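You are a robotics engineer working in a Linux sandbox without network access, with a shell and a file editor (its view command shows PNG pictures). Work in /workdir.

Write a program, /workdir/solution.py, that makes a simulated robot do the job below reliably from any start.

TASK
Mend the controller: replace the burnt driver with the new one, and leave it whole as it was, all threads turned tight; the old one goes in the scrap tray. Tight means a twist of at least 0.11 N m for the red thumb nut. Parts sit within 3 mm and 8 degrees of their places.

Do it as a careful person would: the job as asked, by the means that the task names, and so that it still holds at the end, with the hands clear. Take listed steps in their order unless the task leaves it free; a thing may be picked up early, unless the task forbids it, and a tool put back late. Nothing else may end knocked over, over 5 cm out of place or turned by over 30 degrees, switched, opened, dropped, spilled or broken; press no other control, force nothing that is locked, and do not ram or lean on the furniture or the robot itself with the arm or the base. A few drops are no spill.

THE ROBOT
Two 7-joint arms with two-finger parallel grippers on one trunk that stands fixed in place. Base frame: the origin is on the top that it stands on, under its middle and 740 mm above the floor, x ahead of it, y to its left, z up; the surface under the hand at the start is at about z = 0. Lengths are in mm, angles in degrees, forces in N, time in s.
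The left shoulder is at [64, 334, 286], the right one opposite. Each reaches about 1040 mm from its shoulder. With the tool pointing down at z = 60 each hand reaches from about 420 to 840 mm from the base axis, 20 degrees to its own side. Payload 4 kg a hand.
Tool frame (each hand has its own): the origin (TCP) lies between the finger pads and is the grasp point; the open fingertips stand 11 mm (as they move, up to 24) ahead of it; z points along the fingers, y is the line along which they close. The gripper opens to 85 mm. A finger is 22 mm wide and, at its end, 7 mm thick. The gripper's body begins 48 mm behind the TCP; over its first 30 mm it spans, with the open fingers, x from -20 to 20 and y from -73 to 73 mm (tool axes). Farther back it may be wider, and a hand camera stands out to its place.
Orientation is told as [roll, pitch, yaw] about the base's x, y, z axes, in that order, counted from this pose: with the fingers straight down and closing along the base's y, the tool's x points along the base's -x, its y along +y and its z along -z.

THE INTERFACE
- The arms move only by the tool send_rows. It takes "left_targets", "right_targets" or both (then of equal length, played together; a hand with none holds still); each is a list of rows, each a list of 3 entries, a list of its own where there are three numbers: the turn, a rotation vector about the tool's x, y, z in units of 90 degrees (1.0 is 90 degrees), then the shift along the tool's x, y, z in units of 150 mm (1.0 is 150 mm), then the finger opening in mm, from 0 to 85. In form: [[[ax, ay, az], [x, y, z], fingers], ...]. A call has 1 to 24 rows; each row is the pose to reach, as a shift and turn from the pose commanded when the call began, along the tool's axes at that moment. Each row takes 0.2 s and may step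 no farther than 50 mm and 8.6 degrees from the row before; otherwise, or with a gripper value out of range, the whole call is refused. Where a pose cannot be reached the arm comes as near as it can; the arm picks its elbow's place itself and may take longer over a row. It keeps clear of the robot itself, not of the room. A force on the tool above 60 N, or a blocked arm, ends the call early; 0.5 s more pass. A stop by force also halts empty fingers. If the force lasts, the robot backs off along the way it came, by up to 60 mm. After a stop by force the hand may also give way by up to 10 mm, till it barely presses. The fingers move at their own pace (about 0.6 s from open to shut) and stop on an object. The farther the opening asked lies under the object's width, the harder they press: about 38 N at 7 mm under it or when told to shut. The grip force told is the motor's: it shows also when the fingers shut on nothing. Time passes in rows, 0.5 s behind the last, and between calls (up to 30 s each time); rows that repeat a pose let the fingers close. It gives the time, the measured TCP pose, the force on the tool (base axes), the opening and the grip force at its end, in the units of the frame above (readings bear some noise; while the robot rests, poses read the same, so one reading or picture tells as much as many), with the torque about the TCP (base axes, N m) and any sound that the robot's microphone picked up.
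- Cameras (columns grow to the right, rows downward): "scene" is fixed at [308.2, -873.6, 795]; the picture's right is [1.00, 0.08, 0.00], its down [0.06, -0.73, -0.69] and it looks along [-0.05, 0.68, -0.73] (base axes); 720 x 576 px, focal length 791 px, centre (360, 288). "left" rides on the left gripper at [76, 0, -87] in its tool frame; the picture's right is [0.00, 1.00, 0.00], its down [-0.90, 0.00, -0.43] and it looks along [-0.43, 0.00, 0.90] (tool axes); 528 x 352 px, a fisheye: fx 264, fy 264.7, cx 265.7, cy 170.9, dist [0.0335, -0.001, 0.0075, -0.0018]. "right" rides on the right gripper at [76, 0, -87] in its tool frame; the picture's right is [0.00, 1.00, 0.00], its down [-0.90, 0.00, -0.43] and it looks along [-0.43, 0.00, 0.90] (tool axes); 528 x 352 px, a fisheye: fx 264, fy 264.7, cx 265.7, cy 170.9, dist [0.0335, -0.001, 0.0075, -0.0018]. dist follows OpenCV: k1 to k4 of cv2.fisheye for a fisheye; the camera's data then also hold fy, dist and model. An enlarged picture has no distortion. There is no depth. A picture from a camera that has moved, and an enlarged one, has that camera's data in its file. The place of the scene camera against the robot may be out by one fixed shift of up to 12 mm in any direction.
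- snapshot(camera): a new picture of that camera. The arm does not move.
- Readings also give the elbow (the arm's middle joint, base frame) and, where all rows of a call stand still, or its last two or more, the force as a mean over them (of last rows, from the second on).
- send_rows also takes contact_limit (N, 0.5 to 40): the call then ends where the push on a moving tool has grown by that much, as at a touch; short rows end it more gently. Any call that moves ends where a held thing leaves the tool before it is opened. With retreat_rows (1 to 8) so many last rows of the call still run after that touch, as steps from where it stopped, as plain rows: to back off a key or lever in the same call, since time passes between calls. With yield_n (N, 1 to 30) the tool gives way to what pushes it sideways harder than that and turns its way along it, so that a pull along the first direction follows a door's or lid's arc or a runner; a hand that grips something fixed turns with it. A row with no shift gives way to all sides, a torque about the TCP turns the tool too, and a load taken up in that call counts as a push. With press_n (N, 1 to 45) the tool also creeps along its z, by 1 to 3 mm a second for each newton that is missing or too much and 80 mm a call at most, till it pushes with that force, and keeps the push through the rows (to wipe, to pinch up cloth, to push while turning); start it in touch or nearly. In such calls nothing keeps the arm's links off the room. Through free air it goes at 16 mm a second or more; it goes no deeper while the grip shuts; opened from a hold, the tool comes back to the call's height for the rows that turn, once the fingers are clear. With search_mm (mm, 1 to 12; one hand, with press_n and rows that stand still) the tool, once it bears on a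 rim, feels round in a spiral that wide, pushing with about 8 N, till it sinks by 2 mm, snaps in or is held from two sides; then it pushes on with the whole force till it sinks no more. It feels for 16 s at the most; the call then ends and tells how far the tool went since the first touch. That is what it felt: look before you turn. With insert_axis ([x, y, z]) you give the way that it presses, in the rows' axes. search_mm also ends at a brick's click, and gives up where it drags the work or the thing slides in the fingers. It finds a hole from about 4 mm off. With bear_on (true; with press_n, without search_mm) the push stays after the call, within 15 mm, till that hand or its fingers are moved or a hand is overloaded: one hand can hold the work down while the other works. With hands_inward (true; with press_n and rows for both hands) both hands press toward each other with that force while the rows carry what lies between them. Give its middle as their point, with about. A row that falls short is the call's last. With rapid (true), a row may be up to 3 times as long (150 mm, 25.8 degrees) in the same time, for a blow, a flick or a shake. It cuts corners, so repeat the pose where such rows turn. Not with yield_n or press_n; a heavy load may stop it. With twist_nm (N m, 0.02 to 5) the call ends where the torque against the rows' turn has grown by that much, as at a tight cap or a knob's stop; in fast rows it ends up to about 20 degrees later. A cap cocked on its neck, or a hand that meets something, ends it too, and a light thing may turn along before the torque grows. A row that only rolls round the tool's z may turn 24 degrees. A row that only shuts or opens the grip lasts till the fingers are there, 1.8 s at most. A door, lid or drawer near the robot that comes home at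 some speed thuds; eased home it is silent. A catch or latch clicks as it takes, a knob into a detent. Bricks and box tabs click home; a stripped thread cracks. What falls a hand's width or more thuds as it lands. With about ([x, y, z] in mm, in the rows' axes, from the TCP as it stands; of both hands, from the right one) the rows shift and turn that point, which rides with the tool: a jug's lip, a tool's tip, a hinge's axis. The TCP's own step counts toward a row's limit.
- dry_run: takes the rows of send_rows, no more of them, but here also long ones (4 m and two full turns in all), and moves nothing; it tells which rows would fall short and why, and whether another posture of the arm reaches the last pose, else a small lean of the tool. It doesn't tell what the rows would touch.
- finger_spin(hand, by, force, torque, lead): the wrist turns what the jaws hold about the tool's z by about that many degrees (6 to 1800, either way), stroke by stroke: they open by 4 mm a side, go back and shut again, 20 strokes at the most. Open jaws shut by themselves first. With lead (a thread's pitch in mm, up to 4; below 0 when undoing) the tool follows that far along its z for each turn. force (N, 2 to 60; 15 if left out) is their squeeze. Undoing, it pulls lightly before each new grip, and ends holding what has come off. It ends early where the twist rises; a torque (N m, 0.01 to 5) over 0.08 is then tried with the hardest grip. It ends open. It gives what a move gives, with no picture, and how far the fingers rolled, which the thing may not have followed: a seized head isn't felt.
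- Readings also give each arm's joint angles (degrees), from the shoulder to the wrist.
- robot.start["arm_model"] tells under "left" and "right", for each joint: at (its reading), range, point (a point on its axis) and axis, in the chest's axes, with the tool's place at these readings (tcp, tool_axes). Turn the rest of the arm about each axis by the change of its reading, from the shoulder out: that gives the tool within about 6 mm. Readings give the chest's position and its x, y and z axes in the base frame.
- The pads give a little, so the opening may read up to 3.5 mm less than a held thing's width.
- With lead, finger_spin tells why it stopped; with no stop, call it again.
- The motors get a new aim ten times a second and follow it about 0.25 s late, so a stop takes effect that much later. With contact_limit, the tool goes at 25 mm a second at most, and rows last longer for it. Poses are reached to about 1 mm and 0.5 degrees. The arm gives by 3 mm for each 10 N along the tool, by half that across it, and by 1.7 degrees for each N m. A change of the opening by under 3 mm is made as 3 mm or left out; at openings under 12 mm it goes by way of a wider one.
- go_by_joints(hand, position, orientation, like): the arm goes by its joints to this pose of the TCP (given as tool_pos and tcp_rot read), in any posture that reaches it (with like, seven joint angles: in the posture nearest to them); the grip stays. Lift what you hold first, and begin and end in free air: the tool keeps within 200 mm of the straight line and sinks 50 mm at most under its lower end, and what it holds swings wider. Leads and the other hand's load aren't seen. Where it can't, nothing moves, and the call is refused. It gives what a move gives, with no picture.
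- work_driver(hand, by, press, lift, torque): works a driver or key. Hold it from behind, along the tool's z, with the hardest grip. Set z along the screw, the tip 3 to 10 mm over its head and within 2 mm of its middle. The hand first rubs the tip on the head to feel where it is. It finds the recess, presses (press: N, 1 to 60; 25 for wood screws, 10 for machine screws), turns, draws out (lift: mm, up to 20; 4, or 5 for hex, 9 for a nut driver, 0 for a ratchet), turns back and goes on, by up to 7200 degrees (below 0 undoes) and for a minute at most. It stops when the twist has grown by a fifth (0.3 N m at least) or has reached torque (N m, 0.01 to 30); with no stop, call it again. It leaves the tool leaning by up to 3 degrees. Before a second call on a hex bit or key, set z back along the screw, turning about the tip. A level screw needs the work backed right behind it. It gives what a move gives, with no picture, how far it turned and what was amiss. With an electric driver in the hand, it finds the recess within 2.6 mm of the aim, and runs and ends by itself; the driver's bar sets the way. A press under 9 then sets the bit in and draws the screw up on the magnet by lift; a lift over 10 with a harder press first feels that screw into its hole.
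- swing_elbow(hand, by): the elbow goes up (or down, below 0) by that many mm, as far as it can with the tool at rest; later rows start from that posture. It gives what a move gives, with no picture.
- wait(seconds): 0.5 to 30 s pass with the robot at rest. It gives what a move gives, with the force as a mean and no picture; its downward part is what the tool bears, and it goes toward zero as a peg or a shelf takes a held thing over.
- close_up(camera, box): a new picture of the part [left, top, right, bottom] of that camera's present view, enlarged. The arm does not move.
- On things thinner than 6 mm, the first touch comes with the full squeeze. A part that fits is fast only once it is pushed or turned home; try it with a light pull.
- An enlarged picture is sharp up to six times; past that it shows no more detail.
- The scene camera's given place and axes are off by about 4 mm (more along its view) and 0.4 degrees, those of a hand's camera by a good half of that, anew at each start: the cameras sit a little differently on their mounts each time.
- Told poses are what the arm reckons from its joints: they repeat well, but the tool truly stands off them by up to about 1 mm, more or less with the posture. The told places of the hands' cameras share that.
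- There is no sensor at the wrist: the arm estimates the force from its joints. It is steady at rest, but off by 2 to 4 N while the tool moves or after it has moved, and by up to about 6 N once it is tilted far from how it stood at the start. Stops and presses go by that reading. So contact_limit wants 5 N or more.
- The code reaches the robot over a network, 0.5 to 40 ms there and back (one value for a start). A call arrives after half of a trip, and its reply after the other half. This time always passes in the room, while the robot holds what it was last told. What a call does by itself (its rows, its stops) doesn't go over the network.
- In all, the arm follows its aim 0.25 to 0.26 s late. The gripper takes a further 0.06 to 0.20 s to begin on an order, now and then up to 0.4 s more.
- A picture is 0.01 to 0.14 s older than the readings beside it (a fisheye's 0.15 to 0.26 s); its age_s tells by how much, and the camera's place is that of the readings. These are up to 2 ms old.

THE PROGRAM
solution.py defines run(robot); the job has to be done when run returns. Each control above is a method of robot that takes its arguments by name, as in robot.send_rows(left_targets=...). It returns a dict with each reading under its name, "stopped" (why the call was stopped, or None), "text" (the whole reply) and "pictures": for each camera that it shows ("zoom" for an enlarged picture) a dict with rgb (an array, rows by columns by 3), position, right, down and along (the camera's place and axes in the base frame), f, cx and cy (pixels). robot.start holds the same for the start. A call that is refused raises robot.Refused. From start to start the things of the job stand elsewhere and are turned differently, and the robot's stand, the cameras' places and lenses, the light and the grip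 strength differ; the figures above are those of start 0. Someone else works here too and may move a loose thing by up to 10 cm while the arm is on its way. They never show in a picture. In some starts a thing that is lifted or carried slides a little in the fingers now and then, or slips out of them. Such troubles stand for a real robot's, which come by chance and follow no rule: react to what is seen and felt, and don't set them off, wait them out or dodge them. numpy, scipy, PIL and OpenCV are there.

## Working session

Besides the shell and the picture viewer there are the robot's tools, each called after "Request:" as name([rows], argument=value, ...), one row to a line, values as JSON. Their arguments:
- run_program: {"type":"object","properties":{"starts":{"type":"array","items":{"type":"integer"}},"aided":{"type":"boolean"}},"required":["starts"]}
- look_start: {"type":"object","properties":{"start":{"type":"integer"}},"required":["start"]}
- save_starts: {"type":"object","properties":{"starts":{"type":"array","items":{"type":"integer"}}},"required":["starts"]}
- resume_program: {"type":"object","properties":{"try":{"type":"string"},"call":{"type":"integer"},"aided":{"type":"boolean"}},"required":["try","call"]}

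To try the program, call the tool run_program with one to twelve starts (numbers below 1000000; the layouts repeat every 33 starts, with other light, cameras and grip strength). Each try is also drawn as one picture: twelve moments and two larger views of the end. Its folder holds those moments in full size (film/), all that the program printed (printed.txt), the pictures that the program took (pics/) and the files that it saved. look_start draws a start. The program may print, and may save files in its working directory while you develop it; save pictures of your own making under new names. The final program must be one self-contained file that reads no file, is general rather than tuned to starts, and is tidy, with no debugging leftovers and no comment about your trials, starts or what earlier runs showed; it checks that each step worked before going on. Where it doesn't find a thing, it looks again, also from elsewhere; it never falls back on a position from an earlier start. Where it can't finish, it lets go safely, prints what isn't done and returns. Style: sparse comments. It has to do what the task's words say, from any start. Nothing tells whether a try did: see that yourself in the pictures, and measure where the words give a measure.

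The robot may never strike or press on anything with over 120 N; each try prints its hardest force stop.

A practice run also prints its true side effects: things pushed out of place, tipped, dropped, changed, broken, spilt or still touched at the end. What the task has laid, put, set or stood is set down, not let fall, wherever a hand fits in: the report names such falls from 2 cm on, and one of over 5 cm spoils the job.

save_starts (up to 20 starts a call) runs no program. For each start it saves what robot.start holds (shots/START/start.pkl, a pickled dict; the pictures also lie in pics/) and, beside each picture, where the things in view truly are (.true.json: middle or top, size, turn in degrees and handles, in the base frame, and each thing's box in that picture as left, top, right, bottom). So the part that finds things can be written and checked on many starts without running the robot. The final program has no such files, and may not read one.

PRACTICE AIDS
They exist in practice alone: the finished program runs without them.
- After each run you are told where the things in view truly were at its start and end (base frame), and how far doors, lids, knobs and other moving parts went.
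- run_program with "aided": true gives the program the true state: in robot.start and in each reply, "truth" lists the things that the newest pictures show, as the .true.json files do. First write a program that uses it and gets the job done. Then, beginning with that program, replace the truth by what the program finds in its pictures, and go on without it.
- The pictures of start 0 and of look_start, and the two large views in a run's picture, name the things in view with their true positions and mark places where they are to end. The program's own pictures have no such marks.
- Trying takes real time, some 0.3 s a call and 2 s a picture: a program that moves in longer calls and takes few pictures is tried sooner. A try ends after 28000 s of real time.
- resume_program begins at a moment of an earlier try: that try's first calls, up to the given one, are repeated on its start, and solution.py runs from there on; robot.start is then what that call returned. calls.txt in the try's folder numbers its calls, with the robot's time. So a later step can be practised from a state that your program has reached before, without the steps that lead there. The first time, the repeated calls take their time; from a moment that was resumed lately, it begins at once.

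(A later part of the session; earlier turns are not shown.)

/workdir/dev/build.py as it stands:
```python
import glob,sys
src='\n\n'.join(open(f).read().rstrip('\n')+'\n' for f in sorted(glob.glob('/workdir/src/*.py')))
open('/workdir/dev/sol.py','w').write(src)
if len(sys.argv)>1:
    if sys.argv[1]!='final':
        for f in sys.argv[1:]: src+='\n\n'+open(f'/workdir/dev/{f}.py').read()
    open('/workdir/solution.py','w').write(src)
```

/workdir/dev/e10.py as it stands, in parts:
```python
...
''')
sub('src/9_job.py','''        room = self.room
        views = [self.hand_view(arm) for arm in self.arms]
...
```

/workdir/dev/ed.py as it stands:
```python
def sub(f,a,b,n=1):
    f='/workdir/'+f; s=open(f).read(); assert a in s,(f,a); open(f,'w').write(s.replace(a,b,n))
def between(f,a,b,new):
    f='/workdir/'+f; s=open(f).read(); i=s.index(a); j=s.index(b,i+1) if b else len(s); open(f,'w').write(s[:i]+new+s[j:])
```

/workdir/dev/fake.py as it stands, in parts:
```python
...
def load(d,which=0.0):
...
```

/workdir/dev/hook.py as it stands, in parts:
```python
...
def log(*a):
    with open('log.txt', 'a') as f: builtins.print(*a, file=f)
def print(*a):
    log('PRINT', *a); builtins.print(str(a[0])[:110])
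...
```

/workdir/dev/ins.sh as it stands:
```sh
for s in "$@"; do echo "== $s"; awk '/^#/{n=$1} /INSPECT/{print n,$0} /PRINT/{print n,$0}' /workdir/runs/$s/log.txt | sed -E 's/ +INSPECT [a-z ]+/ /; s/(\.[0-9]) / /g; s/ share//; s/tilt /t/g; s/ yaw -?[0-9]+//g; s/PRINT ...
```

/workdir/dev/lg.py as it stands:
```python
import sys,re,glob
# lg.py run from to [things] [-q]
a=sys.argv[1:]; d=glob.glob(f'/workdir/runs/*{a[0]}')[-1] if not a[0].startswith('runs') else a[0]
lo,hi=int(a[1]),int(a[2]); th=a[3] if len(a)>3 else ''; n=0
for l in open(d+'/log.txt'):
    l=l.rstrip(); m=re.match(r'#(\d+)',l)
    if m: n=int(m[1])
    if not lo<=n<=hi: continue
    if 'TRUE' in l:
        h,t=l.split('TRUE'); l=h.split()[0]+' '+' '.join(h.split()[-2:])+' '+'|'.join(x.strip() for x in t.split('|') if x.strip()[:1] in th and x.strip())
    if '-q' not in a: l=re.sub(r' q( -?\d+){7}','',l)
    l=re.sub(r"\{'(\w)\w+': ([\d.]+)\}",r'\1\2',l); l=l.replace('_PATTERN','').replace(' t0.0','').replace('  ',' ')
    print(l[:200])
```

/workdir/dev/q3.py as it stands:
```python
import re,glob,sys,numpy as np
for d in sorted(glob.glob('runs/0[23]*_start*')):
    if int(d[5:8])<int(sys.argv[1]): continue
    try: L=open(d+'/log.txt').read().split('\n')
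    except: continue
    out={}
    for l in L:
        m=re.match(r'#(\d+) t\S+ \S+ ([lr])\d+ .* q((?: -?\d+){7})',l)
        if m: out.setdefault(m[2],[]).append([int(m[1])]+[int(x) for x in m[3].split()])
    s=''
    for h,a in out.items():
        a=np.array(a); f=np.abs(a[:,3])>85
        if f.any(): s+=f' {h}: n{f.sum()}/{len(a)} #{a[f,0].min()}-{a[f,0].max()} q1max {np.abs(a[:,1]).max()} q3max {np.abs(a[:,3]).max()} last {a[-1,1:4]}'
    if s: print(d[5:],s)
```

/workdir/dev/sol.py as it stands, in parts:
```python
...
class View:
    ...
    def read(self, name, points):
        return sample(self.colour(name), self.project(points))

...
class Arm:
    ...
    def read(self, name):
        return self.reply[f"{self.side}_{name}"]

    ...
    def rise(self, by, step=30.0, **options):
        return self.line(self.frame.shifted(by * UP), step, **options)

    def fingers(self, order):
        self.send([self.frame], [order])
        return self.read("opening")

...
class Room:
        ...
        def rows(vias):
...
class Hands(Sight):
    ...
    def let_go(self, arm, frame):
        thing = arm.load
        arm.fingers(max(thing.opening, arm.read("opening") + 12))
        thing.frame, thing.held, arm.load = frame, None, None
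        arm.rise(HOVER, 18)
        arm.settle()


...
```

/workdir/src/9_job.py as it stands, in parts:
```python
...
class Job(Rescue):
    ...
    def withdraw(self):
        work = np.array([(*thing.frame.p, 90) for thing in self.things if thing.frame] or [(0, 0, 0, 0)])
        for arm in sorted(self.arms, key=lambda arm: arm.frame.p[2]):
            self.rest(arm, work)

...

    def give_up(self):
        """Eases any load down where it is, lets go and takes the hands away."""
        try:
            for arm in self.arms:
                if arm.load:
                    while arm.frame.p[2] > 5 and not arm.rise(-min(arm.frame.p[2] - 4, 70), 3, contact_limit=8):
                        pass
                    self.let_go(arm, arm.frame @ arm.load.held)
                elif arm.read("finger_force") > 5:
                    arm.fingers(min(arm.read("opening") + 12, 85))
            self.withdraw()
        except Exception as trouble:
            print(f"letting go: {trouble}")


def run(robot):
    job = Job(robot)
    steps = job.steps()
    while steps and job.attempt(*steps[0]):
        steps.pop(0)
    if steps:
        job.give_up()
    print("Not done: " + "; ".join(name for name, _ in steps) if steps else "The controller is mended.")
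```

```bash
cd /workdir; python3 dev/lg.py 038_start101 124 200 T -q | cut -c1-250; grep -h "position" runs/038_start101/log.txt | cut -c300-600
```

```text
#124 t321.6 travel/follow l8 p 299.1 256.6 130.1 r -0.1 -0.1 -155.3 F 0.3 -1.0 2.1 Tz 0.06 o14.1 g23.1 q 141 -18 117 137 27 38 -70
#125 t324.2 travel/follow l8 p 184.9 117.1 129.4 r 0.0 0.2 156.2 F -0.2 0.7 1.0 Tz 0.0 o14.1 g23.0 q 175 -35 93 138 48 51 -92
#126 t325.1 travel/raise_elbow l0 b250 p 185.0 117.2 129.5 r 0.0 0.2 156.2 F 0.6 -1.0 0.9 Tz -0.03 o14.1 g22.8 q 175 -33 95 138 46 49 -90
#127 t325.9 travel/raise_elbow l0 b250 p 184.9 117.2 129.5 r 0.0 0.2 156.2 F 0.4 -1.1 0.9 Tz -0.05 o14.1 g22.9 q 175 -33 95 138 47 49 -90
#128 t328.2 unwind/follow l9 p 219.4 58.7 389.8 r 0.1 -0.2 156.0 F 0.7 -0.7 -1.7 Tz 0.04 o14.1 g23.7 q 162 -24 73 93 22 94 -64
#129 t329.6 unwind/raise_elbow l0 b250 p 219.6 58.4 389.8 r 0.0 -0.2 156.1 F -0.8 -1.9 -0.5 Tz 0.19 o14.1 g23.2 q 150 -12 78 93 12 90 -49
#130 t330.7 unwind/raise_elbow l0 b250 p 219.4 58.3 389.7 r 0.1 -0.2 156.1 F -1.5 -0.6 0.2 Tz 0.14 o14.1 g23.1 q 140 -6 75 93 6 89 -42
#131 t335.1 unwind/unwind l0 {'position': [219.4, 58.3, 389.7], 'orientation': [0.1, -0.2, 156.1], 'like': [59.59257567707545, 0.0, 0.0, 92.7, 0.0, 89.0, -41.6]} p 219.3 58.7 390.2 r -0.2 -0.1 156.0 F
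#132 t337.2 travel/follow l8 p 163.6 105.7 129.9 r 0.4 0.0 150.2 F -1.2 1.7 1.1 Tz 0.06 o14.1 g22.8 q 74 10 11 137 -4 34 -30
#133 snapshot left T 156 125 14 y115 t0
#134 snapshot scene T 156 125 14 y115 t0
  match TRAY 151.5 128.0 0.0 y-62.0 0.78
#135 t338.9 move/travel l3 p 158.4 107.3 58.9 r 0.0 -0.2 150.2 F -1.6 -0.5 3.2 Tz 0.12 o14.1 g23.0 q 72 23 8 143 -13 15 -22
#136 t339.6 rest_on/lower l1 p 158.7 107.4 54.7 r 0.0 -0.2 150.2 F -0.3 0.5 3.3 Tz 0.12 o14.1 g22.7 q 72 24 8 143 -14 14 -22
#137 t342.2 rest_on/lower l15 c6.0 p 158.3 106.5 42.1 r 0.0 -0.2 150.2 F -1.8 -1.6 3.3 Tz 0.03 o14.1 g23.1 q 70 27 6 143 -15 11 -21 STOP stopped in row 10 (left hand): the force on the tool changed by
  lower short -0.9
#138 t343.1 let_go/fingers l1 p 158.3 106.5 42.1 r 0.0 -0.2 150.2 F -1.8 -1.8 2.7 Tz 0.03 o28.1 g0.1 q 70 27 6 143 -15 11 -21
#139 t344.0 let_go/rise l2 p 158.3 107.4 78.1 r 0.1 -0.2 150.2 F -1.0 -0.3 1.3 Tz 0.03 o28.1 g0.0 q 75 19 11 142 -11 20 -24
PRINT The controller is mended.
```

```bash
cd /workdir; cat > /tmp/e.py <<'E'
import sys; sys.path.insert(0,'/workdir/dev')
from ed import *
between('src/9_job.py','    def give_up(self):','def run(robot):','''    def ease_down(self, arm):
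        """Lowers a load where it is until it bears, and lets go."""
        for _ in range(30):
            if arm.frame.p[2] < 5 or arm.rise(-min(arm.frame.p[2] - 4, 70), 3, contact_limit=8):
                break
        self.let_go(arm, arm.frame @ arm.load.held)

    def give_up(self):
        """Sets any load down, lets go and takes the hands away."""
        for arm, put_down in itertools.product(self.arms, (self.put_aside, self.ease_down)):
            with contextlib.suppress(Exception):
                if arm.load:
                    put_down(arm)
                elif arm.read("finger_force") > 5:
                    arm.fingers(min(arm.read("opening") + 12, 85))
        with contextlib.suppress(Exception):
            self.withdraw()


''')
E
python3 /tmp/e.py; tail -42 src/9_job.py; python3 dev/build.py hook
```

```text
            if thing.astray and thing is not self.burnt:
                self.retrieve(thing)

    def attempt(self, name, step):
        for arm in self.arms:
            arm.failed = []
        for _ in range(6):
            try:
                self.tidy_up()
                step()
                return True
            except Exception as trouble:
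                print(f"{name}: {trouble}")
        return False

    def ease_down(self, arm):
        """Lowers a load where it is until it bears, and lets go."""
        for _ in range(30):
            if arm.frame.p[2] < 5 or arm.rise(-min(arm.frame.p[2] - 4, 70), 3, contact_limit=8):
                break
        self.let_go(arm, arm.frame @ arm.load.held)

    def give_up(self):
        """Sets any load down, lets go and takes the hands away."""
        for arm, put_down in itertools.product(self.arms, (self.put_aside, self.ease_down)):
                if arm.load:
                    put_down(arm)
                elif arm.read("finger_force") > 5:
                    arm.fingers(min(arm.read("opening") + 12, 85))
            self.withdraw()


def run(robot):
    job = Job(robot)
    steps = job.steps()
    while steps and job.attempt(*steps[0]):
        steps.pop(0)
    if steps:
        job.give_up()
    print("Not done: " + "; ".join(name for name, _ in steps) if steps else "The controller is mended.")
```

Request:
run_program(starts=[101,75,49,50,51,29,5,36,67,40], aided=true)

```text
start 101: the program ran to its end; ended at 692 s after 328 calls; force stops 0; side effects: none; picture: runs/039_start101/film.png
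truly, at the start (base frame, mm): plotter controller middle [297.0, 413.0, 33.0], turned -115.0 degrees; fan hood middle [297.0, 413.0, 36.0], turned -115.0 degrees; driver middle [250.0, 174.0, 11.0], turned -141.0 degrees; red thumb nut middle [321.0, 463.0, 63.0], turned -115.0 degrees; red thumb nut middle [273.0, 362.0, 63.0], turned -115.0 degrees; scrap tray top [156.0, 125.0, 4.0], turned 115.0 degrees; leaflet middle [388.0, 79.0, 133.0], turned -130.0 degrees; scrap tray middle [156.0, 125.0, 14.0], turned 115.0 degrees
truly, at the end (base frame, mm): plotter controller middle [300.0, 411.0, 33.0], turned -118.0 degrees; fan hood middle [300.0, 411.0, 36.0], turned -118.0 degrees; driver middle [315.0, 440.0, 34.0], turned -118.0 degrees; driver middle [285.0, 383.0, 34.0], turned -118.0 degrees; driver middle [300.0, 411.0, 32.0], turned -118.0 degrees; red thumb nut middle [326.0, 461.0, 63.0], turned 2.0 degrees; red thumb nut middle [273.0, 362.0, 63.0], turned -52.0 degrees; burnt driver middle [160.0, 109.0, 15.0], turned 149.0 degrees; scrap tray top [156.0, 125.0, 4.0], turned 115.0 degrees; leaflet middle [388.0, 79.0, 133.0], turned -130.0 degrees; scrap tray middle [156.0, 125.0, 14.0], turned 115.0 degrees; spares holder middle [21.0, 170.0, 6.0], turned -135.0 degrees
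The controller is mended.

start 75: the program ran to its end; ended at 742 s after 357 calls; force stops 0; side effects: none; picture: runs/039_start75/film.png
truly, at the start (base frame, mm): plotter controller middle [269.0, -243.0, 33.0], turned -19.0 degrees; fan hood middle [269.0, -243.0, 36.0], turned -19.0 degrees; driver middle [189.0, -385.0, 11.0], turned -34.0 degrees; red thumb nut middle [216.0, -224.0, 63.0], turned -19.0 degrees; red thumb nut middle [322.0, -261.0, 63.0], turned -19.0 degrees; scrap tray top [393.0, -383.0, 4.0], turned -120.0 degrees; leaflet middle [451.0, -126.0, 133.0], turned -45.0 degrees; spares holder middle [325.0, -474.0, 6.0], turned -45.0 degrees; scrap tray middle [393.0, -383.0, 14.0], turned -120.0 degrees
truly, at the end (base frame, mm): plotter controller middle [269.0, -244.0, 33.0], turned -20.0 degrees; fan hood middle [269.0, -244.0, 36.0], turned -20.0 degrees; driver middle [269.0, -244.0, 32.0], turned -20.0 degrees; red thumb nut middle [216.0, -225.0, 63.0], turned -179.0 degrees; red thumb nut middle [322.0, -262.0, 63.0], turned 51.0 degrees; burnt driver middle [382.0, -399.0, 15.0], turned -60.0 degrees; scrap tray top [393.0, -383.0, 4.0], turned -120.0 degrees; leaflet middle [451.0, -126.0, 133.0], turned -45.0 degrees
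The controller is mended.

start 49: the program ran to its end; ended at 757 s after 376 calls; force stops 0; side effects: none; picture: runs/039_start49/film.png
truly, at the start (base frame, mm): plotter controller middle [242.0, -274.0, 33.0], turned -30.0 degrees; fan hood middle [242.0, -274.0, 36.0], turned -30.0 degrees; driver middle [174.0, -414.0, 11.0], turned 158.0 degrees; red thumb nut middle [193.0, -246.0, 63.0], turned -30.0 degrees; red thumb nut middle [290.0, -301.0, 63.0], turned -30.0 degrees; scrap tray top [393.0, -378.0, 4.0], turned 2.0 degrees; leaflet middle [467.0, -110.0, 133.0], turned -53.0 degrees; spares holder middle [325.0, -474.0, 6.0], turned -45.0 degrees; scrap tray middle [393.0, -378.0, 14.0], turned 2.0 degrees
truly, at the end (base frame, mm): plotter controller middle [242.0, -273.0, 33.0], turned -30.0 degrees; fan hood middle [242.0, -274.0, 36.0], turned -30.0 degrees; driver middle [242.0, -273.0, 32.0], turned -30.0 degrees; red thumb nut middle [194.0, -245.0, 63.0], turned -165.0 degrees; red thumb nut middle [291.0, -301.0, 63.0], turned -166.0 degrees; burnt driver middle [373.0, -383.0, 15.0], turned -120.0 degrees; scrap tray top [393.0, -378.0, 4.0], turned 2.0 degrees
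The controller is mended.

start 50: the program ran to its end; ended at 739 s after 374 calls; force stops 0; side effects: none; picture: runs/039_start50/film.png
truly, at the start (base frame, mm): plotter controller middle [206.0, -260.0, 33.0], turned -62.0 degrees; fan hood middle [206.0, -260.0, 36.0], turned -62.0 degrees; driver middle [178.0, -468.0, 11.0], turned 110.0 degrees; red thumb nut middle [179.0, -211.0, 63.0], turned -62.0 degrees; red thumb nut middle [232.0, -310.0, 63.0], turned -62.0 degrees; scrap tray top [358.0, -348.0, 4.0], turned 129.0 degrees; leaflet middle [390.0, -29.0, 133.0], turned -30.0 degrees; spares holder middle [325.0, -474.0, 6.0], turned -45.0 degrees; scrap tray middle [358.0, -348.0, 14.0], turned 129.0 degrees
truly, at the end (base frame, mm): plotter controller middle [205.0, -258.0, 33.0], turned -62.0 degrees; fan hood middle [206.0, -258.0, 36.0], turned -63.0 degrees; driver middle [220.0, -287.0, 34.0], turned -62.0 degrees; driver middle [205.0, -258.0, 32.0], turned -62.0 degrees; red thumb nut middle [179.0, -209.0, 63.0], turned 92.0 degrees; red thumb nut middle [231.0, -308.0, 63.0], turned 44.0 degrees; burnt driver middle [346.0, -333.0, 15.0], turned -60.0 degrees; scrap tray top [358.0, -348.0, 4.0], turned 129.0 degrees
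The controller is mended.

start 51: the program ran to its end; ended at 673 s after 334 calls; force stops 0; side effects: none; picture: runs/039_start51/film.png
truly, at the start (base frame, mm): plotter controller middle [276.0, -201.0, 33.0], turned -59.0 degrees; fan hood middle [276.0, -201.0, 36.0], turned -59.0 degrees; driver middle [458.0, -424.0, 11.0], turned -5.0 degrees; red thumb nut middle [247.0, -154.0, 63.0], turned -59.0 degrees; red thumb nut middle [305.0, -249.0, 63.0], turned -59.0 degrees; scrap tray top [192.0, -351.0, 4.0], turned 130.0 degrees; leaflet middle [419.0, -28.0, 133.0], turned -56.0 degrees; spares holder middle [325.0, -474.0, 6.0], turned -45.0 degrees; scrap tray middle [192.0, -351.0, 14.0], turned 130.0 degrees
truly, at the end (base frame, mm): plotter controller middle [275.0, -201.0, 33.0], turned -58.0 degrees; fan hood middle [276.0, -201.0, 36.0], turned -58.0 degrees; driver middle [259.0, -174.0, 34.0], turned -58.0 degrees; driver middle [292.0, -228.0, 34.0], turned -58.0 degrees; driver middle [275.0, -201.0, 32.0], turned -58.0 degrees; red thumb nut middle [246.0, -154.0, 63.0], turned 94.0 degrees; red thumb nut middle [305.0, -248.0, 63.0], turned 34.0 degrees; burnt driver middle [204.0, -370.0, 15.0], turned -60.0 degrees; scrap tray top [192.0, -351.0, 4.0], turned 130.0 degrees; leaflet middle [419.0, -28.0, 133.0], turned -56.0 degrees
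The controller is mended.

start 29: the program ran to its end; ended at 663 s after 352 calls; force stops 0; side effects: none; picture: runs/039_start29/film.png
truly, at the start (base frame, mm): plotter controller middle [153.0, -121.0, 33.0], turned -92.0 degrees; fan hood middle [153.0, -121.0, 36.0], turned -92.0 degrees; driver middle [432.0, -516.0, 11.0], turned 11.0 degrees; red thumb nut middle [154.0, -65.0, 63.0], turned -92.0 degrees; red thumb nut middle [151.0, -177.0, 63.0], turned -92.0 degrees; scrap tray top [356.0, -282.0, 4.0], turned -78.0 degrees; leaflet middle [440.0, -73.0, 133.0], turned -47.0 degrees; spares holder middle [325.0, -474.0, 6.0], turned -45.0 degrees; scrap tray middle [356.0, -282.0, 14.0], turned -78.0 degrees
truly, at the end (base frame, mm): plotter controller middle [154.0, -120.0, 33.0], turned -91.0 degrees; fan hood middle [155.0, -120.0, 36.0], turned -91.0 degrees; driver middle [155.0, -88.0, 34.0], turned -91.0 degrees; driver middle [154.0, -152.0, 34.0], turned -91.0 degrees; driver middle [154.0, -120.0, 32.0], turned -91.0 degrees; red thumb nut middle [156.0, -64.0, 63.0], turned 68.0 degrees; red thumb nut middle [153.0, -176.0, 63.0], turned 54.0 degrees; burnt driver middle [354.0, -263.0, 15.0], turned -90.0 degrees; scrap tray top [356.0, -282.0, 4.0], turned -78.0 degrees; spares holder middle [325.0, -474.0, 6.0], turned -45.0 degrees; leaflet middle [440.0, -73.0, 133.0], turned -47.0 degrees
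The controller is mended.

start 5: the program ran to its end; ended at 783 s after 463 calls; force stops 0; side effects: none; picture: runs/039_start5/film.png
truly, at the start (base frame, mm): plotter controller middle [325.0, 297.0, 33.0], turned -75.0 degrees; fan hood middle [325.0, 297.0, 36.0], turned -75.0 degrees; driver middle [238.0, 149.0, 11.0], turned -130.0 degrees; red thumb nut middle [311.0, 352.0, 63.0], turned -75.0 degrees; red thumb nut middle [339.0, 243.0, 63.0], turned -75.0 degrees; scrap tray top [128.0, 111.0, 4.0], turned -76.0 degrees; leaflet middle [468.0, 80.0, 133.0], turned -137.0 degrees; scrap tray middle [128.0, 111.0, 14.0], turned -76.0 degrees
truly, at the end (base frame, mm): plotter controller middle [322.0, 301.0, 33.0], turned -79.0 degrees; fan hood middle [323.0, 301.0, 36.0], turned -79.0 degrees; red thumb nut middle [312.0, 356.0, 63.0], turned 42.0 degrees; red thumb nut middle [333.0, 246.0, 63.0], turned -101.0 degrees; burnt driver middle [134.0, 92.0, 15.0], turned -150.0 degrees; scrap tray top [128.0, 111.0, 4.0], turned -76.0 degrees; leaflet middle [468.0, 80.0, 133.0], turned -137.0 degrees
fit the new driver: the new driver does not go in
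put the hood back: the hood slipped out
The controller is mended.

start 36: the program ran to its end; ended at 758 s after 373 calls; force stops 0; side effects: none; picture: runs/039_start36/film.png
truly, at the start (base frame, mm): plotter controller middle [199.0, -236.0, 33.0], turned -77.0 degrees; fan hood middle [199.0, -236.0, 36.0], turned -77.0 degrees; driver middle [276.0, -358.0, 11.0], turned -27.0 degrees; red thumb nut middle [186.0, -182.0, 63.0], turned -77.0 degrees; red thumb nut middle [211.0, -291.0, 63.0], turned -77.0 degrees; scrap tray top [404.0, -403.0, 4.0], turned 115.0 degrees; leaflet middle [371.0, -123.0, 133.0], turned -46.0 degrees; scrap tray middle [404.0, -403.0, 14.0], turned 115.0 degrees; spares holder middle [325.0, -474.0, 6.0], turned -45.0 degrees
truly, at the end (base frame, mm): plotter controller middle [199.0, -236.0, 33.0], turned -78.0 degrees; fan hood middle [198.0, -236.0, 36.0], turned -78.0 degrees; driver middle [199.0, -236.0, 32.0], turned -78.0 degrees; red thumb nut middle [187.0, -182.0, 63.0], turned -34.0 degrees; red thumb nut middle [211.0, -291.0, 63.0], turned 65.0 degrees; burnt driver middle [398.0, -388.0, 15.0], turned -91.0 degrees; scrap tray top [404.0, -403.0, 4.0], turned 115.0 degrees; leaflet middle [371.0, -123.0, 133.0], turned -46.0 degrees
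The controller is mended.

start 67: the program ran to its end; ended at 822 s after 404 calls; force stops 0; side effects: none; picture: runs/039_start67/film.png
truly, at the start (base frame, mm): plotter controller middle [90.0, -158.0, 33.0], turned 83.0 degrees; fan hood middle [90.0, -158.0, 36.0], turned 83.0 degrees; driver middle [5.0, 143.0, 11.0], turned 101.0 degrees; red thumb nut middle [84.0, -214.0, 63.0], turned 83.0 degrees; red thumb nut middle [97.0, -103.0, 63.0], turned 83.0 degrees; scrap tray top [181.0, 57.0, 4.0], turned 124.0 degrees
truly, at the end (base frame, mm): plotter controller middle [90.0, -140.0, 33.0], turned 86.0 degrees; fan hood middle [90.0, -141.0, 36.0], turned 86.0 degrees; driver middle [87.0, -172.0, 34.0], turned 86.0 degrees; driver middle [92.0, -109.0, 34.0], turned 86.0 degrees; red thumb nut middle [86.0, -196.0, 63.0], turned -109.0 degrees; red thumb nut middle [94.0, -85.0, 63.0], turned -104.0 degrees; burnt driver middle [191.0, 38.0, 15.0], turned 120.0 degrees; scrap tray top [181.0, 57.0, 4.0], turned 124.0 degrees; scrap tray middle [181.0, 57.0, 14.0], turned 124.0 degrees; leaflet middle [-204.0, 135.0, 133.0], turned 103.0 degrees
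The controller is mended.

start 40: the program ran to its end; ended at 717 s after 384 calls; force stops 0; side effects: none; picture: runs/039_start40/film.png
truly, at the start (base frame, mm): plotter controller middle [136.0, -90.0, 33.0], turned 101.0 degrees; fan hood middle [136.0, -90.0, 36.0], turned 101.0 degrees; driver middle [133.0, 37.0, 11.0], turned 151.0 degrees; red thumb nut middle [147.0, -145.0, 63.0], turned 101.0 degrees; red thumb nut middle [126.0, -35.0, 63.0], turned 101.0 degrees; scrap tray top [50.0, 126.0, 4.0], turned -173.0 degrees; spares holder middle [155.0, 215.0, 6.0], turned 90.0 degrees
truly, at the end (base frame, mm): plotter controller middle [138.0, -90.0, 33.0], turned 101.0 degrees; fan hood middle [138.0, -89.0, 36.0], turned 101.0 degrees; red thumb nut middle [148.0, -145.0, 63.0], turned -111.0 degrees; red thumb nut middle [127.0, -35.0, 63.0], turned -73.0 degrees; burnt driver middle [69.0, 129.0, 15.0], turned 120.0 degrees; scrap tray top [50.0, 126.0, 4.0], turned -173.0 degrees; leaflet middle [-212.0, -1.0, 133.0], turned 107.0 degrees; scrap tray middle [50.0, 126.0, 14.0], turned -173.0 degrees; spares holder middle [155.0, 215.0, 6.0], turned 90.0 degrees
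The controller is mended.
```

```bash
cd /workdir; grep -c "unwind/unwind" runs/039_*/log.txt; grep -h REFUSED runs/039_*/log.txt | head; python3 dev/q3.py 39; grep -n -E "=====|PRINT" runs/039_start5/log.txt; awk '/===== fit the new/{f=1} f&&/^#/{print $1; exit}' runs/039_start5/log.txt; N=30 bash dev/ins.sh 039_start5
```

```text
runs/039_start101/log.txt:1
runs/039_start29/log.txt:0
runs/039_start36/log.txt:1
runs/039_start40/log.txt:0
runs/039_start49/log.txt:0
runs/039_start5/log.txt:0
runs/039_start50/log.txt:1
runs/039_start51/log.txt:0
runs/039_start67/log.txt:1
runs/039_start75/log.txt:0
REFUSED go_by_joints it found no way there; nothing moved
REFUSED go_by_joints it found no way there; nothing moved
REFUSED go_by_joints it found no way there; nothing moved
REFUSED go_by_joints it found no way there; nothing moved
039_start101  l: n5/163 #11-15 q1max 92 q3max 110 last [-91   4  11]
039_start36  r: n7/28 #2-12 q1max 172 q3max 157 last [-89  32  26]
039_start40  r: n1/34 #2-2 q1max 148 q3max 86 last [148   5  -2]
039_start50  r: n3/33 #137-139 q1max 147 q3max 145 last [-100   32   24]
039_start67  r: n5/29 #2-11 q1max 144 q3max 134 last [ 79 -13 -53]
039_start75  r: n14/54 #12-133 q1max 64 q3max 161 last [-64   4  18]
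1:===== find the parts
26:===== take off the first thumb nut
82:===== take off the second thumb nut
139:===== take off the hood
158:===== find the burnt driver
164:===== put the burnt driver in the scrap tray
184:===== fit the new driver
342:PRINT fit the new driver: the new driver does not go in
390:===== put the hood back
402:PRINT put the hood back: the hood slipped out
439:===== tighten the second thumb nut
562:===== tighten the first thumb nut
683:===== slide the controller back
684:===== take the hands away
686:PRINT The controller is mended.
#127
== 039_start5
#221  new driver does not go in;#258  hood slipped out;#264 255 440 20 t0 true 257 441 20 t0;#463 PRINT The controller is mended.;
```

```bash
cd /workdir; grep -c REFUSED runs/039_*/log.txt | grep -v ":0"; grep -B4 -A2 REFUSED runs/039_start75/log.txt | sed -E 's/ F .* q / q /' | cut -c1-170; python3 dev/lg.py 039_start5 127 178 CD | cut -c1-170
```

```text
runs/039_start75/log.txt:4
#11 t14.8 travel/follow r14  p 20.3 -90.3 378.9 r 0.0 0.1 159.1 q 41 -14 -43 101 -9 89 -104  
#12 t19.2 travel/follow r14  p -345.3 10.4 391.7 r -0.1 -0.1 -160.2 q -19 -41 -113 47 -39 109 -96  
#13 t21.3 travel/raise_elbow r0 {'by': 250} p -345.5 9.8 392.5 r -0.1 -0.2 -160.3 q -31 -33 -154 48 -14 102 -109  
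#14 t23.8 unwind/follow r6  p -181.6 -127.6 389.8 r -0.1 0.1 -160.3 q -9 -1 -144 90 -0 89 -116  
REFUSED go_by_joints it found no way there; nothing moved
#15 t26.2 travel/follow r6  p -346.4 10.5 389.7 r -0.2 0.1 -160.3 q -29 -34 -148 48 -18 102 -108  
#16 t27.4 travel/raise_elbow r0 {'by': 250} p -346.3 10.8 389.8 r -0.1 0.1 -160.3 q -34 -32 -161 48 -10 101 -112  
#17 t29.9 unwind/follow r6  p -181.2 -126.9 389.9 r -0.1 0.1 -160.3 q -8 -1 -144 90 -0 89 -115  
REFUSED go_by_joints it found no way there; nothing moved
#18 t32.5 travel/follow r6  p -346.7 10.3 390.5 r 0.1 0.0 -160.3 q -28 -34 -146 47 -19 103 -107  
#19 t33.7 travel/raise_elbow r0 {'by': 250} p -346.6 10.3 390.5 r 0.1 0.0 -160.3 q -33 -33 -158 48 -12 102 -111  
--
#123 t309.3 let_go/rise l2  p 95.2 -142.6 78.8 r 0.1 1.1 100.0 q 92 37 9 100 -8 42 2  
===== find the burnt driver
#124 t311.5 travel/follow r4  p -321.7 -109.4 389.0 r 0.1 -0.1 -150.3 q -12 -20 -147 70 -11 94 -108  
#125 t312.8 unwind/follow r4  p -211.9 -172.6 389.7 r -0.1 -0.2 -150.3 q 0 -1 -145 91 -1 88 -115  
REFUSED go_by_joints it found no way there; nothing moved
#126 t314.9 travel/follow r4  p -320.8 -111.1 390.6 r 0.2 0.1 -150.3 q -10 -20 -145 69 -11 94 -107  
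#127 t317.0 unwind/follow r4  p -212.8 -172.8 389.7 r 0.2 0.1 -150.3 q 0 -1 -145 90 -1 89 -115  
REFUSED go_by_joints it found no way there; nothing moved
#128 t319.2 travel/follow r4  p -321.6 -110.1 389.9 r -0.1 0.1 -150.3 q -10 -20 -144 70 -11 94 -107  
#129 t321.7 travel/follow l10  p 246.3 -204.3 130.9 r -0.3 0.1 119.8 q 79 44 16 76 -12 62 -2  
#127 t299.3 travel/follow l10 p 241.4 150.4 74.9 r -0.4 0.0 179.6 F 1.0 0.1 -0.7 Tz 0.05 o28.0 g0.2
#128 close_up left C 323 297 33 y-76 t0|D 316 328 34 y-76 t0|D 331 266 34 y-76 t0|D 238 149 11 y-130 t0
  spot new driver 240.0 149.4 0.0 y0.0
  MEASURE new driver True 237.4 150.0 0.0 y-129.4 share 0.98
  grip new driver left 0.0 2.5 19.0 0.0 0.0 True
#129 t302.9 travel/follow l12 p 239.2 147.7 75.1 r 0.0 0.3 -129.4 F 0.9 0.8 -0.4 Tz 0.03 o28.0 g0.1
#130 close_up left C 323 297 33 y-76 t0|D 316 328 34 y-76 t0|D 331 266 34 y-76 t0|D 238 149 11 y-130 t0
  spot new driver 239.3 149.8 0.0 y-129.4
  MEASURE new driver True 237.6 149.4 0.0 y-129.3 share 0.99
#131 t304.0 go_down_to/descend l1 p 239.8 147.2 50.5 r 0.0 0.2 -129.4 F 0.6 1.1 -1.2 Tz 0.0 o28.0 g0.2
#132 t305.1 go_down_to/descend l3 c9 p 239.8 147.2 39.0 r 0.1 0.2 -129.5 F 0.8 1.4 0.0 Tz -0.01 o28.0 g0.1
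#133 t306.6 grasp/fingers l1 p 239.8 147.3 39.0 r 0.1 0.2 -129.5 F 0.3 1.5 0.4 Tz -0.04 o14.0 g22.4
#134 close_up left C 323 297 33 y-76 t0|D 316 328 34 y-76 t0|D 331 266 34 y-76 t0|D 238 149 11 y-130 t1
  HELD new driver True 0.1 2.6 19.0 0.2 -0.0 share 1.00 err -0.2 -0.7 0.0 tt1
#135 t309.9 travel/follow l12 p 326.0 297.3 112.3 r 0.1 0.0 -75.7 F -0.2 0.7 0.3 Tz 0.03 o14.0 g22.3
#136 close_up left C 323 297 33 y-76 t0|D 316 328 34 y-76 t0|D 331 266 34 y-76 t0|D 324 297 85 y-76 t1
  match OPEN 324.6 291.5 0.0 y-73.9 0.67
  MEASURE controller True 322.5 296.6 0.0 y-75.8 share 0.98
#137 close_up left C 323 297 33 y-76 t0|D 316 328 34 y-76 t0|D 331 266 34 y-76 t0|D 324 297 85 y-76 t1
  HELD new driver True 0.5 2.7 18.4 0.2 0.4 share 0.98 err -0.2 -0.8 -0.3 tt1
#138 t311.4 attempt/fit_spare l1 p 325.2 296.1 86.9 r -0.1 0.3 -75.7 F 0.0 0.5 0.5 Tz 0.03 o14.0 g22.0
#139 t312.5 fit_spare/rise l3 c8 p 324.9 295.9 74.4 r -0.1 0.3 -75.8 F 0.5 0.8 0.1 Tz -0.03 o14.0 g22.4
#140 t313.2 touch_socket/lower l1 p 325.7 295.7 73.9 r -0.1 0.3 -75.8 F -0.2 1.6 -0.3 Tz 0.05 o14.0 g22.2
#141 t314.9 touch_socket/lower l10 c5 p 325.1 296.2 69.1 r -0.1 0.3 -75.8 F 1.6 1.9 0.5 Tz 0.09 o14.0 g22.1 STOP stopped in row 5 (left hand): the force on the tool chang
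  lower short 1.9
#142 close_up left C 323 297 33 y-76 t0|D 316 328 34 y-76 t0|D 331 266 34 y-76 t0|D 323 297 41 y-76 t0
  HELD new driver True -0.3 2.7 20.3 0.2 0.3 share 0.67 err 1.5 -0.9 -1.2 tt0
#143 t316.0 touch_socket/lower l1 p 326.5 296.6 71.3 r -0.1 0.2 -75.7 F 1.0 0.3 -0.6 Tz 0.0 o14.0 g22.6
#144 t317.6 touch_socket/lower l7 c5 p 326.3 296.6 67.7 r -0.1 0.3 -75.8 F 0.6 0.8 1.4 Tz 0.06 o14.0 g22.2 STOP stopped in row 5 (left hand): the force on the tool change
  lower short -1.4
#145 close_up left C 323 297 33 y-76 t0|D 316 328 34 y-76 t0|D 331 266 34 y-76 t0|D 324 297 40 y-76 t0
  HELD new driver True 0.4 2.8 18.9 0.2 0.4 share 0.69 err 0.5 -0.7 -0.2 tt0
#146 t318.7 touch_socket/lower l1 p 325.2 297.7 69.7 r -0.1 0.2 -75.3 F 0.1 0.5 -1.0 Tz 0.1 o14.0 g22.2
#147 t319.7 touch_socket/lower l7 c5 p 325.3 296.8 69.1 r -0.1 0.2 -75.3 F 0.0 0.2 -0.3 Tz 0.08 o14.0 g22.2 STOP stopped in row 2 (left hand): the force on the tool chang
  lower short 1.4
#148 close_up left C 323 297 33 y-76 t0|D 316 328 34 y-76 t0|D 331 266 34 y-76 t0|D 323 297 41 y-76 t1
  HELD new driver True -0.4 2.8 20.3 0.1 0.3 share 0.70 err 1.1 -0.7 -1.2 tt1
#149 t320.8 touch_socket/lower l1 p 325.8 299.1 71.3 r 0.4 0.7 -75.7 F -0.1 0.5 -1.0 Tz 0.03 o14.0 g22.4
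#150 t322.2 touch_socket/lower l7 c5 p 325.7 298.8 68.0 r 0.4 0.7 -75.8 F 0.0 1.4 -0.6 Tz 0.09 o14.0 g22.3 STOP stopped in row 4 (left hand): the force on the tool change
  lower short -1.1
#151 close_up left C 323 297 33 y-76 t0|D 316 328 34 y-76 t0|D 331 266 34 y-76 t0|D 324 299 40 y-76 t1
  HELD new driver True 0.2 2.9 19.2 0.1 0.3 share 1.00 err 0.1 -1.1 -0.2 tt1
  pins off -1.78 0.50 5.81
#152 t324.7 fit_spare/rise l22 c29 p 325.9 298.7 67.5 r 0.4 0.7 -75.8 F -0.1 1.0 -0.3 Tz -0.02 o14.0 g22.3 STOP stopped in row 8 (left hand): the force on the tool change
#153 t325.4 fit_spare/rise l1 p 325.6 298.9 69.9 r 0.4 0.7 -75.7 F -0.6 0.9 0.0 Tz -0.04 o14.0 g22.6
#154 t326.1 touch_socket/lower l1 p 325.2 297.6 74.4 r -0.2 0.2 -75.8 F -0.6 1.4 -0.8 Tz -0.02 o14.0 g22.3
#155 t327.8 touch_socket/lower l10 c5 p 325.5 296.6 69.2 r -0.1 0.2 -75.8 F -0.4 0.5 -1.2 Tz 0.11 o14.0 g22.2 STOP stopped in row 6 (left hand): the force on the tool cha
  lower short 1.2
#156 close_up left C 323 297 33 y-76 t0|D 316 328 34 y-76 t0|D 331 266 34 y-76 t0|D 323 297 42 y-76 t1
  HELD new driver True -0.6 3.0 20.4 -0.1 0.3 share 0.67 err 1.6 -0.7 -2.2 tt1
#157 t328.9 touch_socket/lower l1 p 325.3 299.1 71.1 r -0.1 0.2 -75.7 F -1.0 0.0 -1.0 Tz 0.02 o14.0 g22.2
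#158 t330.3 touch_socket/lower l7 c5 p 325.2 298.7 67.5 r -0.2 0.2 -75.7 F -0.2 1.3 0.3 Tz -0.01 o14.0 g22.3 STOP stopped in row 4 (left hand): the force on the tool chan
  lower short -1.7
#159 close_up left C 323 297 33 y-76 t0|D 316 328 34 y-76 t0|D 331 266 34 y-76 t0|D 323 299 40 y-76 t0
  HELD new driver True 0.3 2.8 18.7 -0.1 0.3 share 1.00 err 0.5 -0.9 -0.2 tt0
#160 t331.4 touch_socket/lower l1 p 325.8 296.9 69.3 r -0.1 0.2 -75.8 F 1.5 0.6 -0.1 Tz 0.01 o14.0 g22.1
#161 t332.5 touch_socket/lower l7 c5 p 325.9 297.1 68.7 r -0.1 0.2 -75.8 F 0.0 0.0 -0.3 Tz 0.01 o14.0 g22.3 STOP stopped in row 3 (left hand): the force on the tool chang
  lower short 1.2
#162 close_up left C 323 297 33 y-76 t0|D 316 328 34 y-76 t0|D 331 266 34 y-76 t0|D 324 297 41 y-76 t1
  HELD new driver True -0.5 2.9 19.9 0.3 0.3 share 0.69 err 0.8 -1.1 -1.2 tt1
#163 t333.6 touch_socket/lower l1 p 325.6 298.1 71.0 r 0.4 0.7 -75.7 F -0.2 -0.1 -0.1 Tz 0.04 o14.0 g22.4
#164 t335.3 touch_socket/lower l7 c5 p 326.3 297.6 67.3 r 0.4 0.7 -75.8 F -0.3 0.3 0.9 Tz -0.08 o14.0 g22.8 STOP stopped in row 5 (left hand): the force on the tool chang
  lower short -1.4
#165 close_up left C 323 297 33 y-76 t0|D 316 328 34 y-76 t0|D 331 266 34 y-76 t0|D 324 297 40 y-76 t3
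  HELD new driver True 0.1 2.9 18.5 0.5 0.3 share 0.70 err -0.4 -0.3 -0.2 tt3
  pins off -0.28 0.85 5.81
#166 t338.2 fit_spare/rise l22 c34 p 325.2 296.9 65.4 r 0.4 0.4 -75.7 F -2.3 0.1 3.4 Tz -0.07 o14.8 g23.5 STOP stopped in row 10 (left hand): the force on the tool change
#167 t338.9 fit_spare/rise l1 p 325.4 297.2 67.3 r 0.5 0.4 -75.7 F -1.5 0.4 0.0 Tz -0.07 o14.5 g23.2
#168 t339.6 touch_socket/lower l1 p 326.2 297.5 73.2 r 0.0 0.4 -75.3 F 0.1 0.0 0.1 Tz -0.06 o14.5 g23.8
#169 t341.7 touch_socket/lower l10 c5 p 326.2 297.3 65.7 r 0.0 0.3 -75.2 F 0.4 0.1 0.2 Tz -0.05 o14.5 g23.3 STOP stopped in row 8 (left hand): the force on the tool chang
  lower short -1.6
#170 close_up left C 323 297 33 y-76 t0|D 316 328 34 y-76 t0|D 331 266 34 y-76 t0|D 325 297 39 y-75 t6
  HELD new driver True 0.6 2.4 16.9 1.3 0.3 share 0.68 err -0.7 -1.2 0.8 tt6
#171 t342.9 touch_socket/lower l1 p 326.0 295.6 67.9 r -0.1 0.4 -74.3 F 0.8 0.0 -0.6 Tz -0.02 o14.5 g23.0
#172 t343.9 touch_socket/lower l7 c5 p 326.0 295.8 66.9 r -0.1 0.4 -74.4 F 1.0 0.3 0.2 Tz -0.07 o14.5 g23.7 STOP stopped in row 3 (left hand): the force on the tool chang
  lower short 1.2
#173 close_up left C 323 297 33 y-76 t0|D 316 328 34 y-76 t0|D 331 266 34 y-76 t0|D 324 296 40 y-75 t5
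  HELD new driver True -0.0 2.3 18.1 2.1 0.3 share 0.66 err 0.5 -0.5 -0.2 tt5
#174 t345.1 touch_socket/lower l1 p 325.1 296.5 69.1 r -0.1 0.3 -73.9 F 0.1 1.5 -0.4 Tz -0.13 o14.5 g23.3
#175 t346.6 touch_socket/lower l7 c5 p 325.3 296.8 66.1 r -0.1 0.4 -73.9 F 0.2 1.2 1.7 Tz -0.13 o14.5 g23.3 STOP stopped in row 5 (left hand): the force on the tool chang
  lower short -0.8
#176 close_up left C 323 297 33 y-76 t0|D 316 328 34 y-76 t0|D 331 266 34 y-76 t0|D 324 297 40 y-74 t5
  HELD new driver True 0.3 2.2 17.3 2.5 0.3 share 0.65 err -0.0 -1.0 -0.2 tt5
#177 t347.7 touch_socket/lower l1 p 325.4 295.7 68.4 r -0.1 0.4 -73.4 F 0.4 -0.1 -0.7 Tz -0.05 o14.5 g23.4
#178 t349.0 touch_socket/lower l7 c5 p 325.6 296.7 66.3 r -0.1 0.3 -73.4 F 1.3 0.2 -0.1 Tz -0.06 o14.5 g23.6 STOP stopped in row 4 (left hand): the force on the tool chan
  lower short 0.2
```

```bash
cd /workdir; cat > dev/st2.py <<'E'
import re,glob,sys,numpy as np,collections
C=collections.Counter(); rows=[]
for d in sorted(glob.glob('runs/0[3-9]*_start*')):
    if int(d[5:8])<int(sys.argv[1]): continue
    try: L=open(d+'/log.txt').read().split('\n')
    except: continue
    n=t=0; off=None; s=''
    for l in L:
        if 'touch_socket/lower' in l and 'contact' in l: t+=1
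        if 'pins off' in l: off=l.split()[2:4]
        if 'fit_spare/rise' in l and re.search(r"limit': (2[5-9]|3\d)",l):
            n+=1; s+=f" t{t}({off[0]},{off[1]}){'+' if 'snap' in l else '-'}"; t=0
    if n: C[n]+=1; rows.append((n,d[5:].replace('_start',':'),s[:200]))
print(C)
for n,d,s in rows:
    if n>1: print(d,s)
print(collections.Counter(s.split('(')[0] for n,d,s in rows))
E
python3 dev/st2.py 32; cat src/6_sight.py
```

```text
Counter({1: 32, 7: 1})
039:5  t4(-1.78,0.50)- t4(-0.28,0.85)- t4(0.48,0.18)- t4(-2.84,-0.31)- t4(-0.27,1.11)- t3(0.37,-0.41)- t3(0.14,0.07)+
Counter({' t1': 16, ' t2': 11, ' t4': 4, ' t3': 2})
class Sight:
    """Finds things: roughly from afar, and exactly from near with a hand's camera."""

    def __init__(self, robot):
        self.robot = robot
        self.arms = [Arm(robot, "left"), Arm(robot, "right")]
        self.controller, self.hood, self.tray = Controller(), Hood(), Tray()
        self.nuts = [Nut(-STUD_X), Nut(STUD_X)]
        self.spare, self.burnt = Driver("new driver", "purple"), Driver("burnt driver", "dark")
        self.things = [self.controller, self.hood, self.tray, self.spare, self.burnt, *self.nuts]
        self.room = Room(self.arms, self.things)
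        self.scene_shift = np.zeros(3)

    def scene_view(self):
        view = View(self.robot.snapshot(camera="scene")["pictures"]["scene"])
        view.camera = view.camera.shifted(self.scene_shift)
        self.room.mask_robot(view).balance()
        self.room.note(view)
        return view

    def hand_view(self, arm):
        view = self.room.mask_robot(arm.picture(), arm)
        if arm.load:
            view.hide((arm.frame @ arm.load.held)(arm.load.box(4)))
        view.balance()
        arm.cast = view.cast
        self.room.note(view)
        return view

    def calibrate(self, arm):
        """Places a hand's camera by where it sees the finger pads."""
        parts = finger_parts(arm.fingers(22))
        view = arm.picture(arm.frame(lattice(-11, (-23, 23), (-4, 31))), border=14)
        view.clear[:] = 1
        fits = [fit(view, parts, arm.frame @ Frame(start), (3, 3, 4, 0, 0, 0), (2.5, 1.5, 1, 0.6, 0.4))
                for start in lattice((-2.5, 2.5), (-3, 0, 3), 0)]
        frame, share = max(fits, key=lambda result: result[1])
        if share > 0.75:
            arm.mount, arm.calibrated = frame.inverse() @ view.camera, True

    def lookalikes(self, thing):
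        """What else might be taken for the thing, as convex bodies."""
        bodies = [frame(thing.box(5)) for frame in thing.decoys]
        if self.room.leaflet and thing.pattern is not CLOSED_PATTERN:
            bodies.append(self.room.leaflet(LEAFLET_FACE))
        for other in self.things:
            if thing.colour and other.colour == thing.colour and other is not thing and other.frame and not other.held:
                bodies.append(other.frame(other.box(2)))
        if isinstance(thing, Driver) and self.controller.pattern is OPEN_PATTERN:
            sockets = SOCKETS_X if thing is self.burnt else self.controller.filled
            bodies += [self.controller.frame(thing.box(3) + (x, 0, DRIVER_SEAT)) for x in sockets]
        return bodies

    def spot(self, thing, views, span, least=0.5):
        """The thing's rough frame within span of its last place, or None."""
        last, others = thing.frame or level(150, 0), self.lookalikes(thing)
        if thing.pattern:
            turn = thing.period / 2 if span > 40 else 16
            views = [view.without(others) for view in views]
            found, score = match(views, thing.pattern, last.p, span, last.yaw + np.arange(-turn, turn + 1, 8))
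            if thing.pattern is not OPEN_PATTERN:
                found = level(*found.p, last.yaw + wrap(found.yaw - last.yaw, 180))
            return found if score > least and self.room.on_table(found.p, -30) else None
        places = []
        for view in views:
            for place, area in blobs(view, thing.colour, last.p[2] + thing.middle[2]):
                pixel = tuple(view.project(place))
                sized = (90 if thing.astray else 130) < area < 900
                if sized and length(place[:2] - last.p[:2]) < span and self.room.on_table(place):
                    if all(cv2.pointPolygonTest(view.outline(body), pixel, False) < 0 for body in others):
                        places.append(level(*place[:2], last.p[2], last.yaw))
            if places:
                return min(places, key=lambda frame: apart(frame, last))
        return None

    def measure(self, thing, arm, doubt=15, either_way=False):
        """Measures a thing that stands near its last place; tells whether it does."""
        view = arm.picture(thing.frame(thing.box() * (1, 1, 0.9) + np.sign(thing.box()) * (doubt, doubt, 0)))
        if arm.load:
            view.hide((arm.frame @ arm.load.held)(arm.load.box(2)))
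        guesses = [thing.frame]
        if rough := self.spot(thing, [view], 40, least=0.2):
            turned = [rough @ level(0, 0, 0, turn) for turn in range(0, 360, 20)]
            guesses += turned if isinstance(thing, Driver) else round_about(rough, 4)
        if either_way:
            guesses += [guess @ level(0, 0, 0, 180) for guess in guesses]
        freedom = (5, 5, 1.5, 0.3, 0.3, 10) if thing.pattern else (5, 5, 0.05, 0, 0, 10)
        frame, share = best_fit(view, thing, guesses, freedom)
        if share > thing.likeness:
            thing.frame = level(*frame.p[:2], thing.frame.p[2], frame.yaw if thing.period else thing.frame.yaw)
        return share > thing.likeness

    def measure_held(self, arm, resting_at=None, view=None):
        """Measures how the load sits in the fingers; tells whether that could be seen.

        One picture hardly shows depth, so either the load rests at a known height or it may only have sagged.
        """
        thing = arm.load
        guess, freedom = arm.frame @ thing.held, (0.5, 0.4, 4, 0.3, 1.5, 1)
        if resting_at is not None:
            guess, freedom = guess.shifted((resting_at - guess.p[2]) * UP), (3, 1, 0.05, 0.3, 0.5, 1)
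        if thing is self.hood:
            freedom = (3, 1, 4, 0.5, 4, 1)
        view = view or arm.picture(guess(thing.box(6)))
        frame, share = fit(view, thing.parts_in(view, guess), guess,
                           np.kron(np.eye(2), arm.frame.R) * freedom, (6, 4, 2.5, 1.5, 0.8, 0.6))
        if share > 0.55:
            thing.held = arm.frame.inverse() @ frame
        return share > 0.55

    def find_stud(self, arm, seat):
        """A stud hardly shows against the hood, but the dark gap round it does."""
        view = arm.picture(seat(lattice((-15, 15), (-15, 15), 0)))
        hole, score = sweep([view], STUD_GAP_PATTERN, seat.p, 6, 0.2, [arm.frame.yaw])
        return hole.p if score > 0.3 else seat.p

    def measure_both(self, arm, points, resting_at=None):
        """Measures the load and the controller in one picture, so that the arm's own errors drop out."""
        controller, view = self.controller, arm.picture(points)
        self.measure_held(arm, resting_at, view)
        view.hide((arm.frame @ arm.load.held)(arm.load.box(1.5)))
        frame, share = best_fit(view, controller, round_about(controller.frame, 4),
                                (2, 2, 0.3, 0, 0, 0.7), (2.5, 1.5, 0.8, 0.6), enough=0.6)
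        if share > 0.25:
            controller.frame = level(*frame.p[:2], 0, frame.yaw)
```

```bash
cd /workdir; python3 dev/ov.py 3 430 039:5:0142* 039:5:0145* 039:5:0151* ; sed -n '/^class Driver/,/^class [A-Z]/p' src/3_models.py; sed -n '/^def driver_parts/,/^def /p' src/3_models.py
```

```text
class Driver(Thing):
    handle, opening, squeeze = (0, 2.5, 19), 28, 8
    tips = leans = np.vstack([lattice((0, -64, 64, -106, 133, 180), 0, 0), lattice(0, (-71, 71, -106, 106), 0)])

    def __init__(self, name, colour):
        super().__init__(name, (21, 26, 22))
        self.colour = colour

    def parts(self, eye):
        return driver_parts(self.colour, eye)
def driver_parts(colour, eye):
    parts = [(HEAT_SINK, colour), (DRIVER_BOARD, colour)]
    parts.insert(2 if eye[2] < 10 else 0 if eye[1] < -4 else 1, (TRIMMER, "yellow"))
    return HEADERS + parts if eye[2] < 30 else parts


def board_parts(filled):
```

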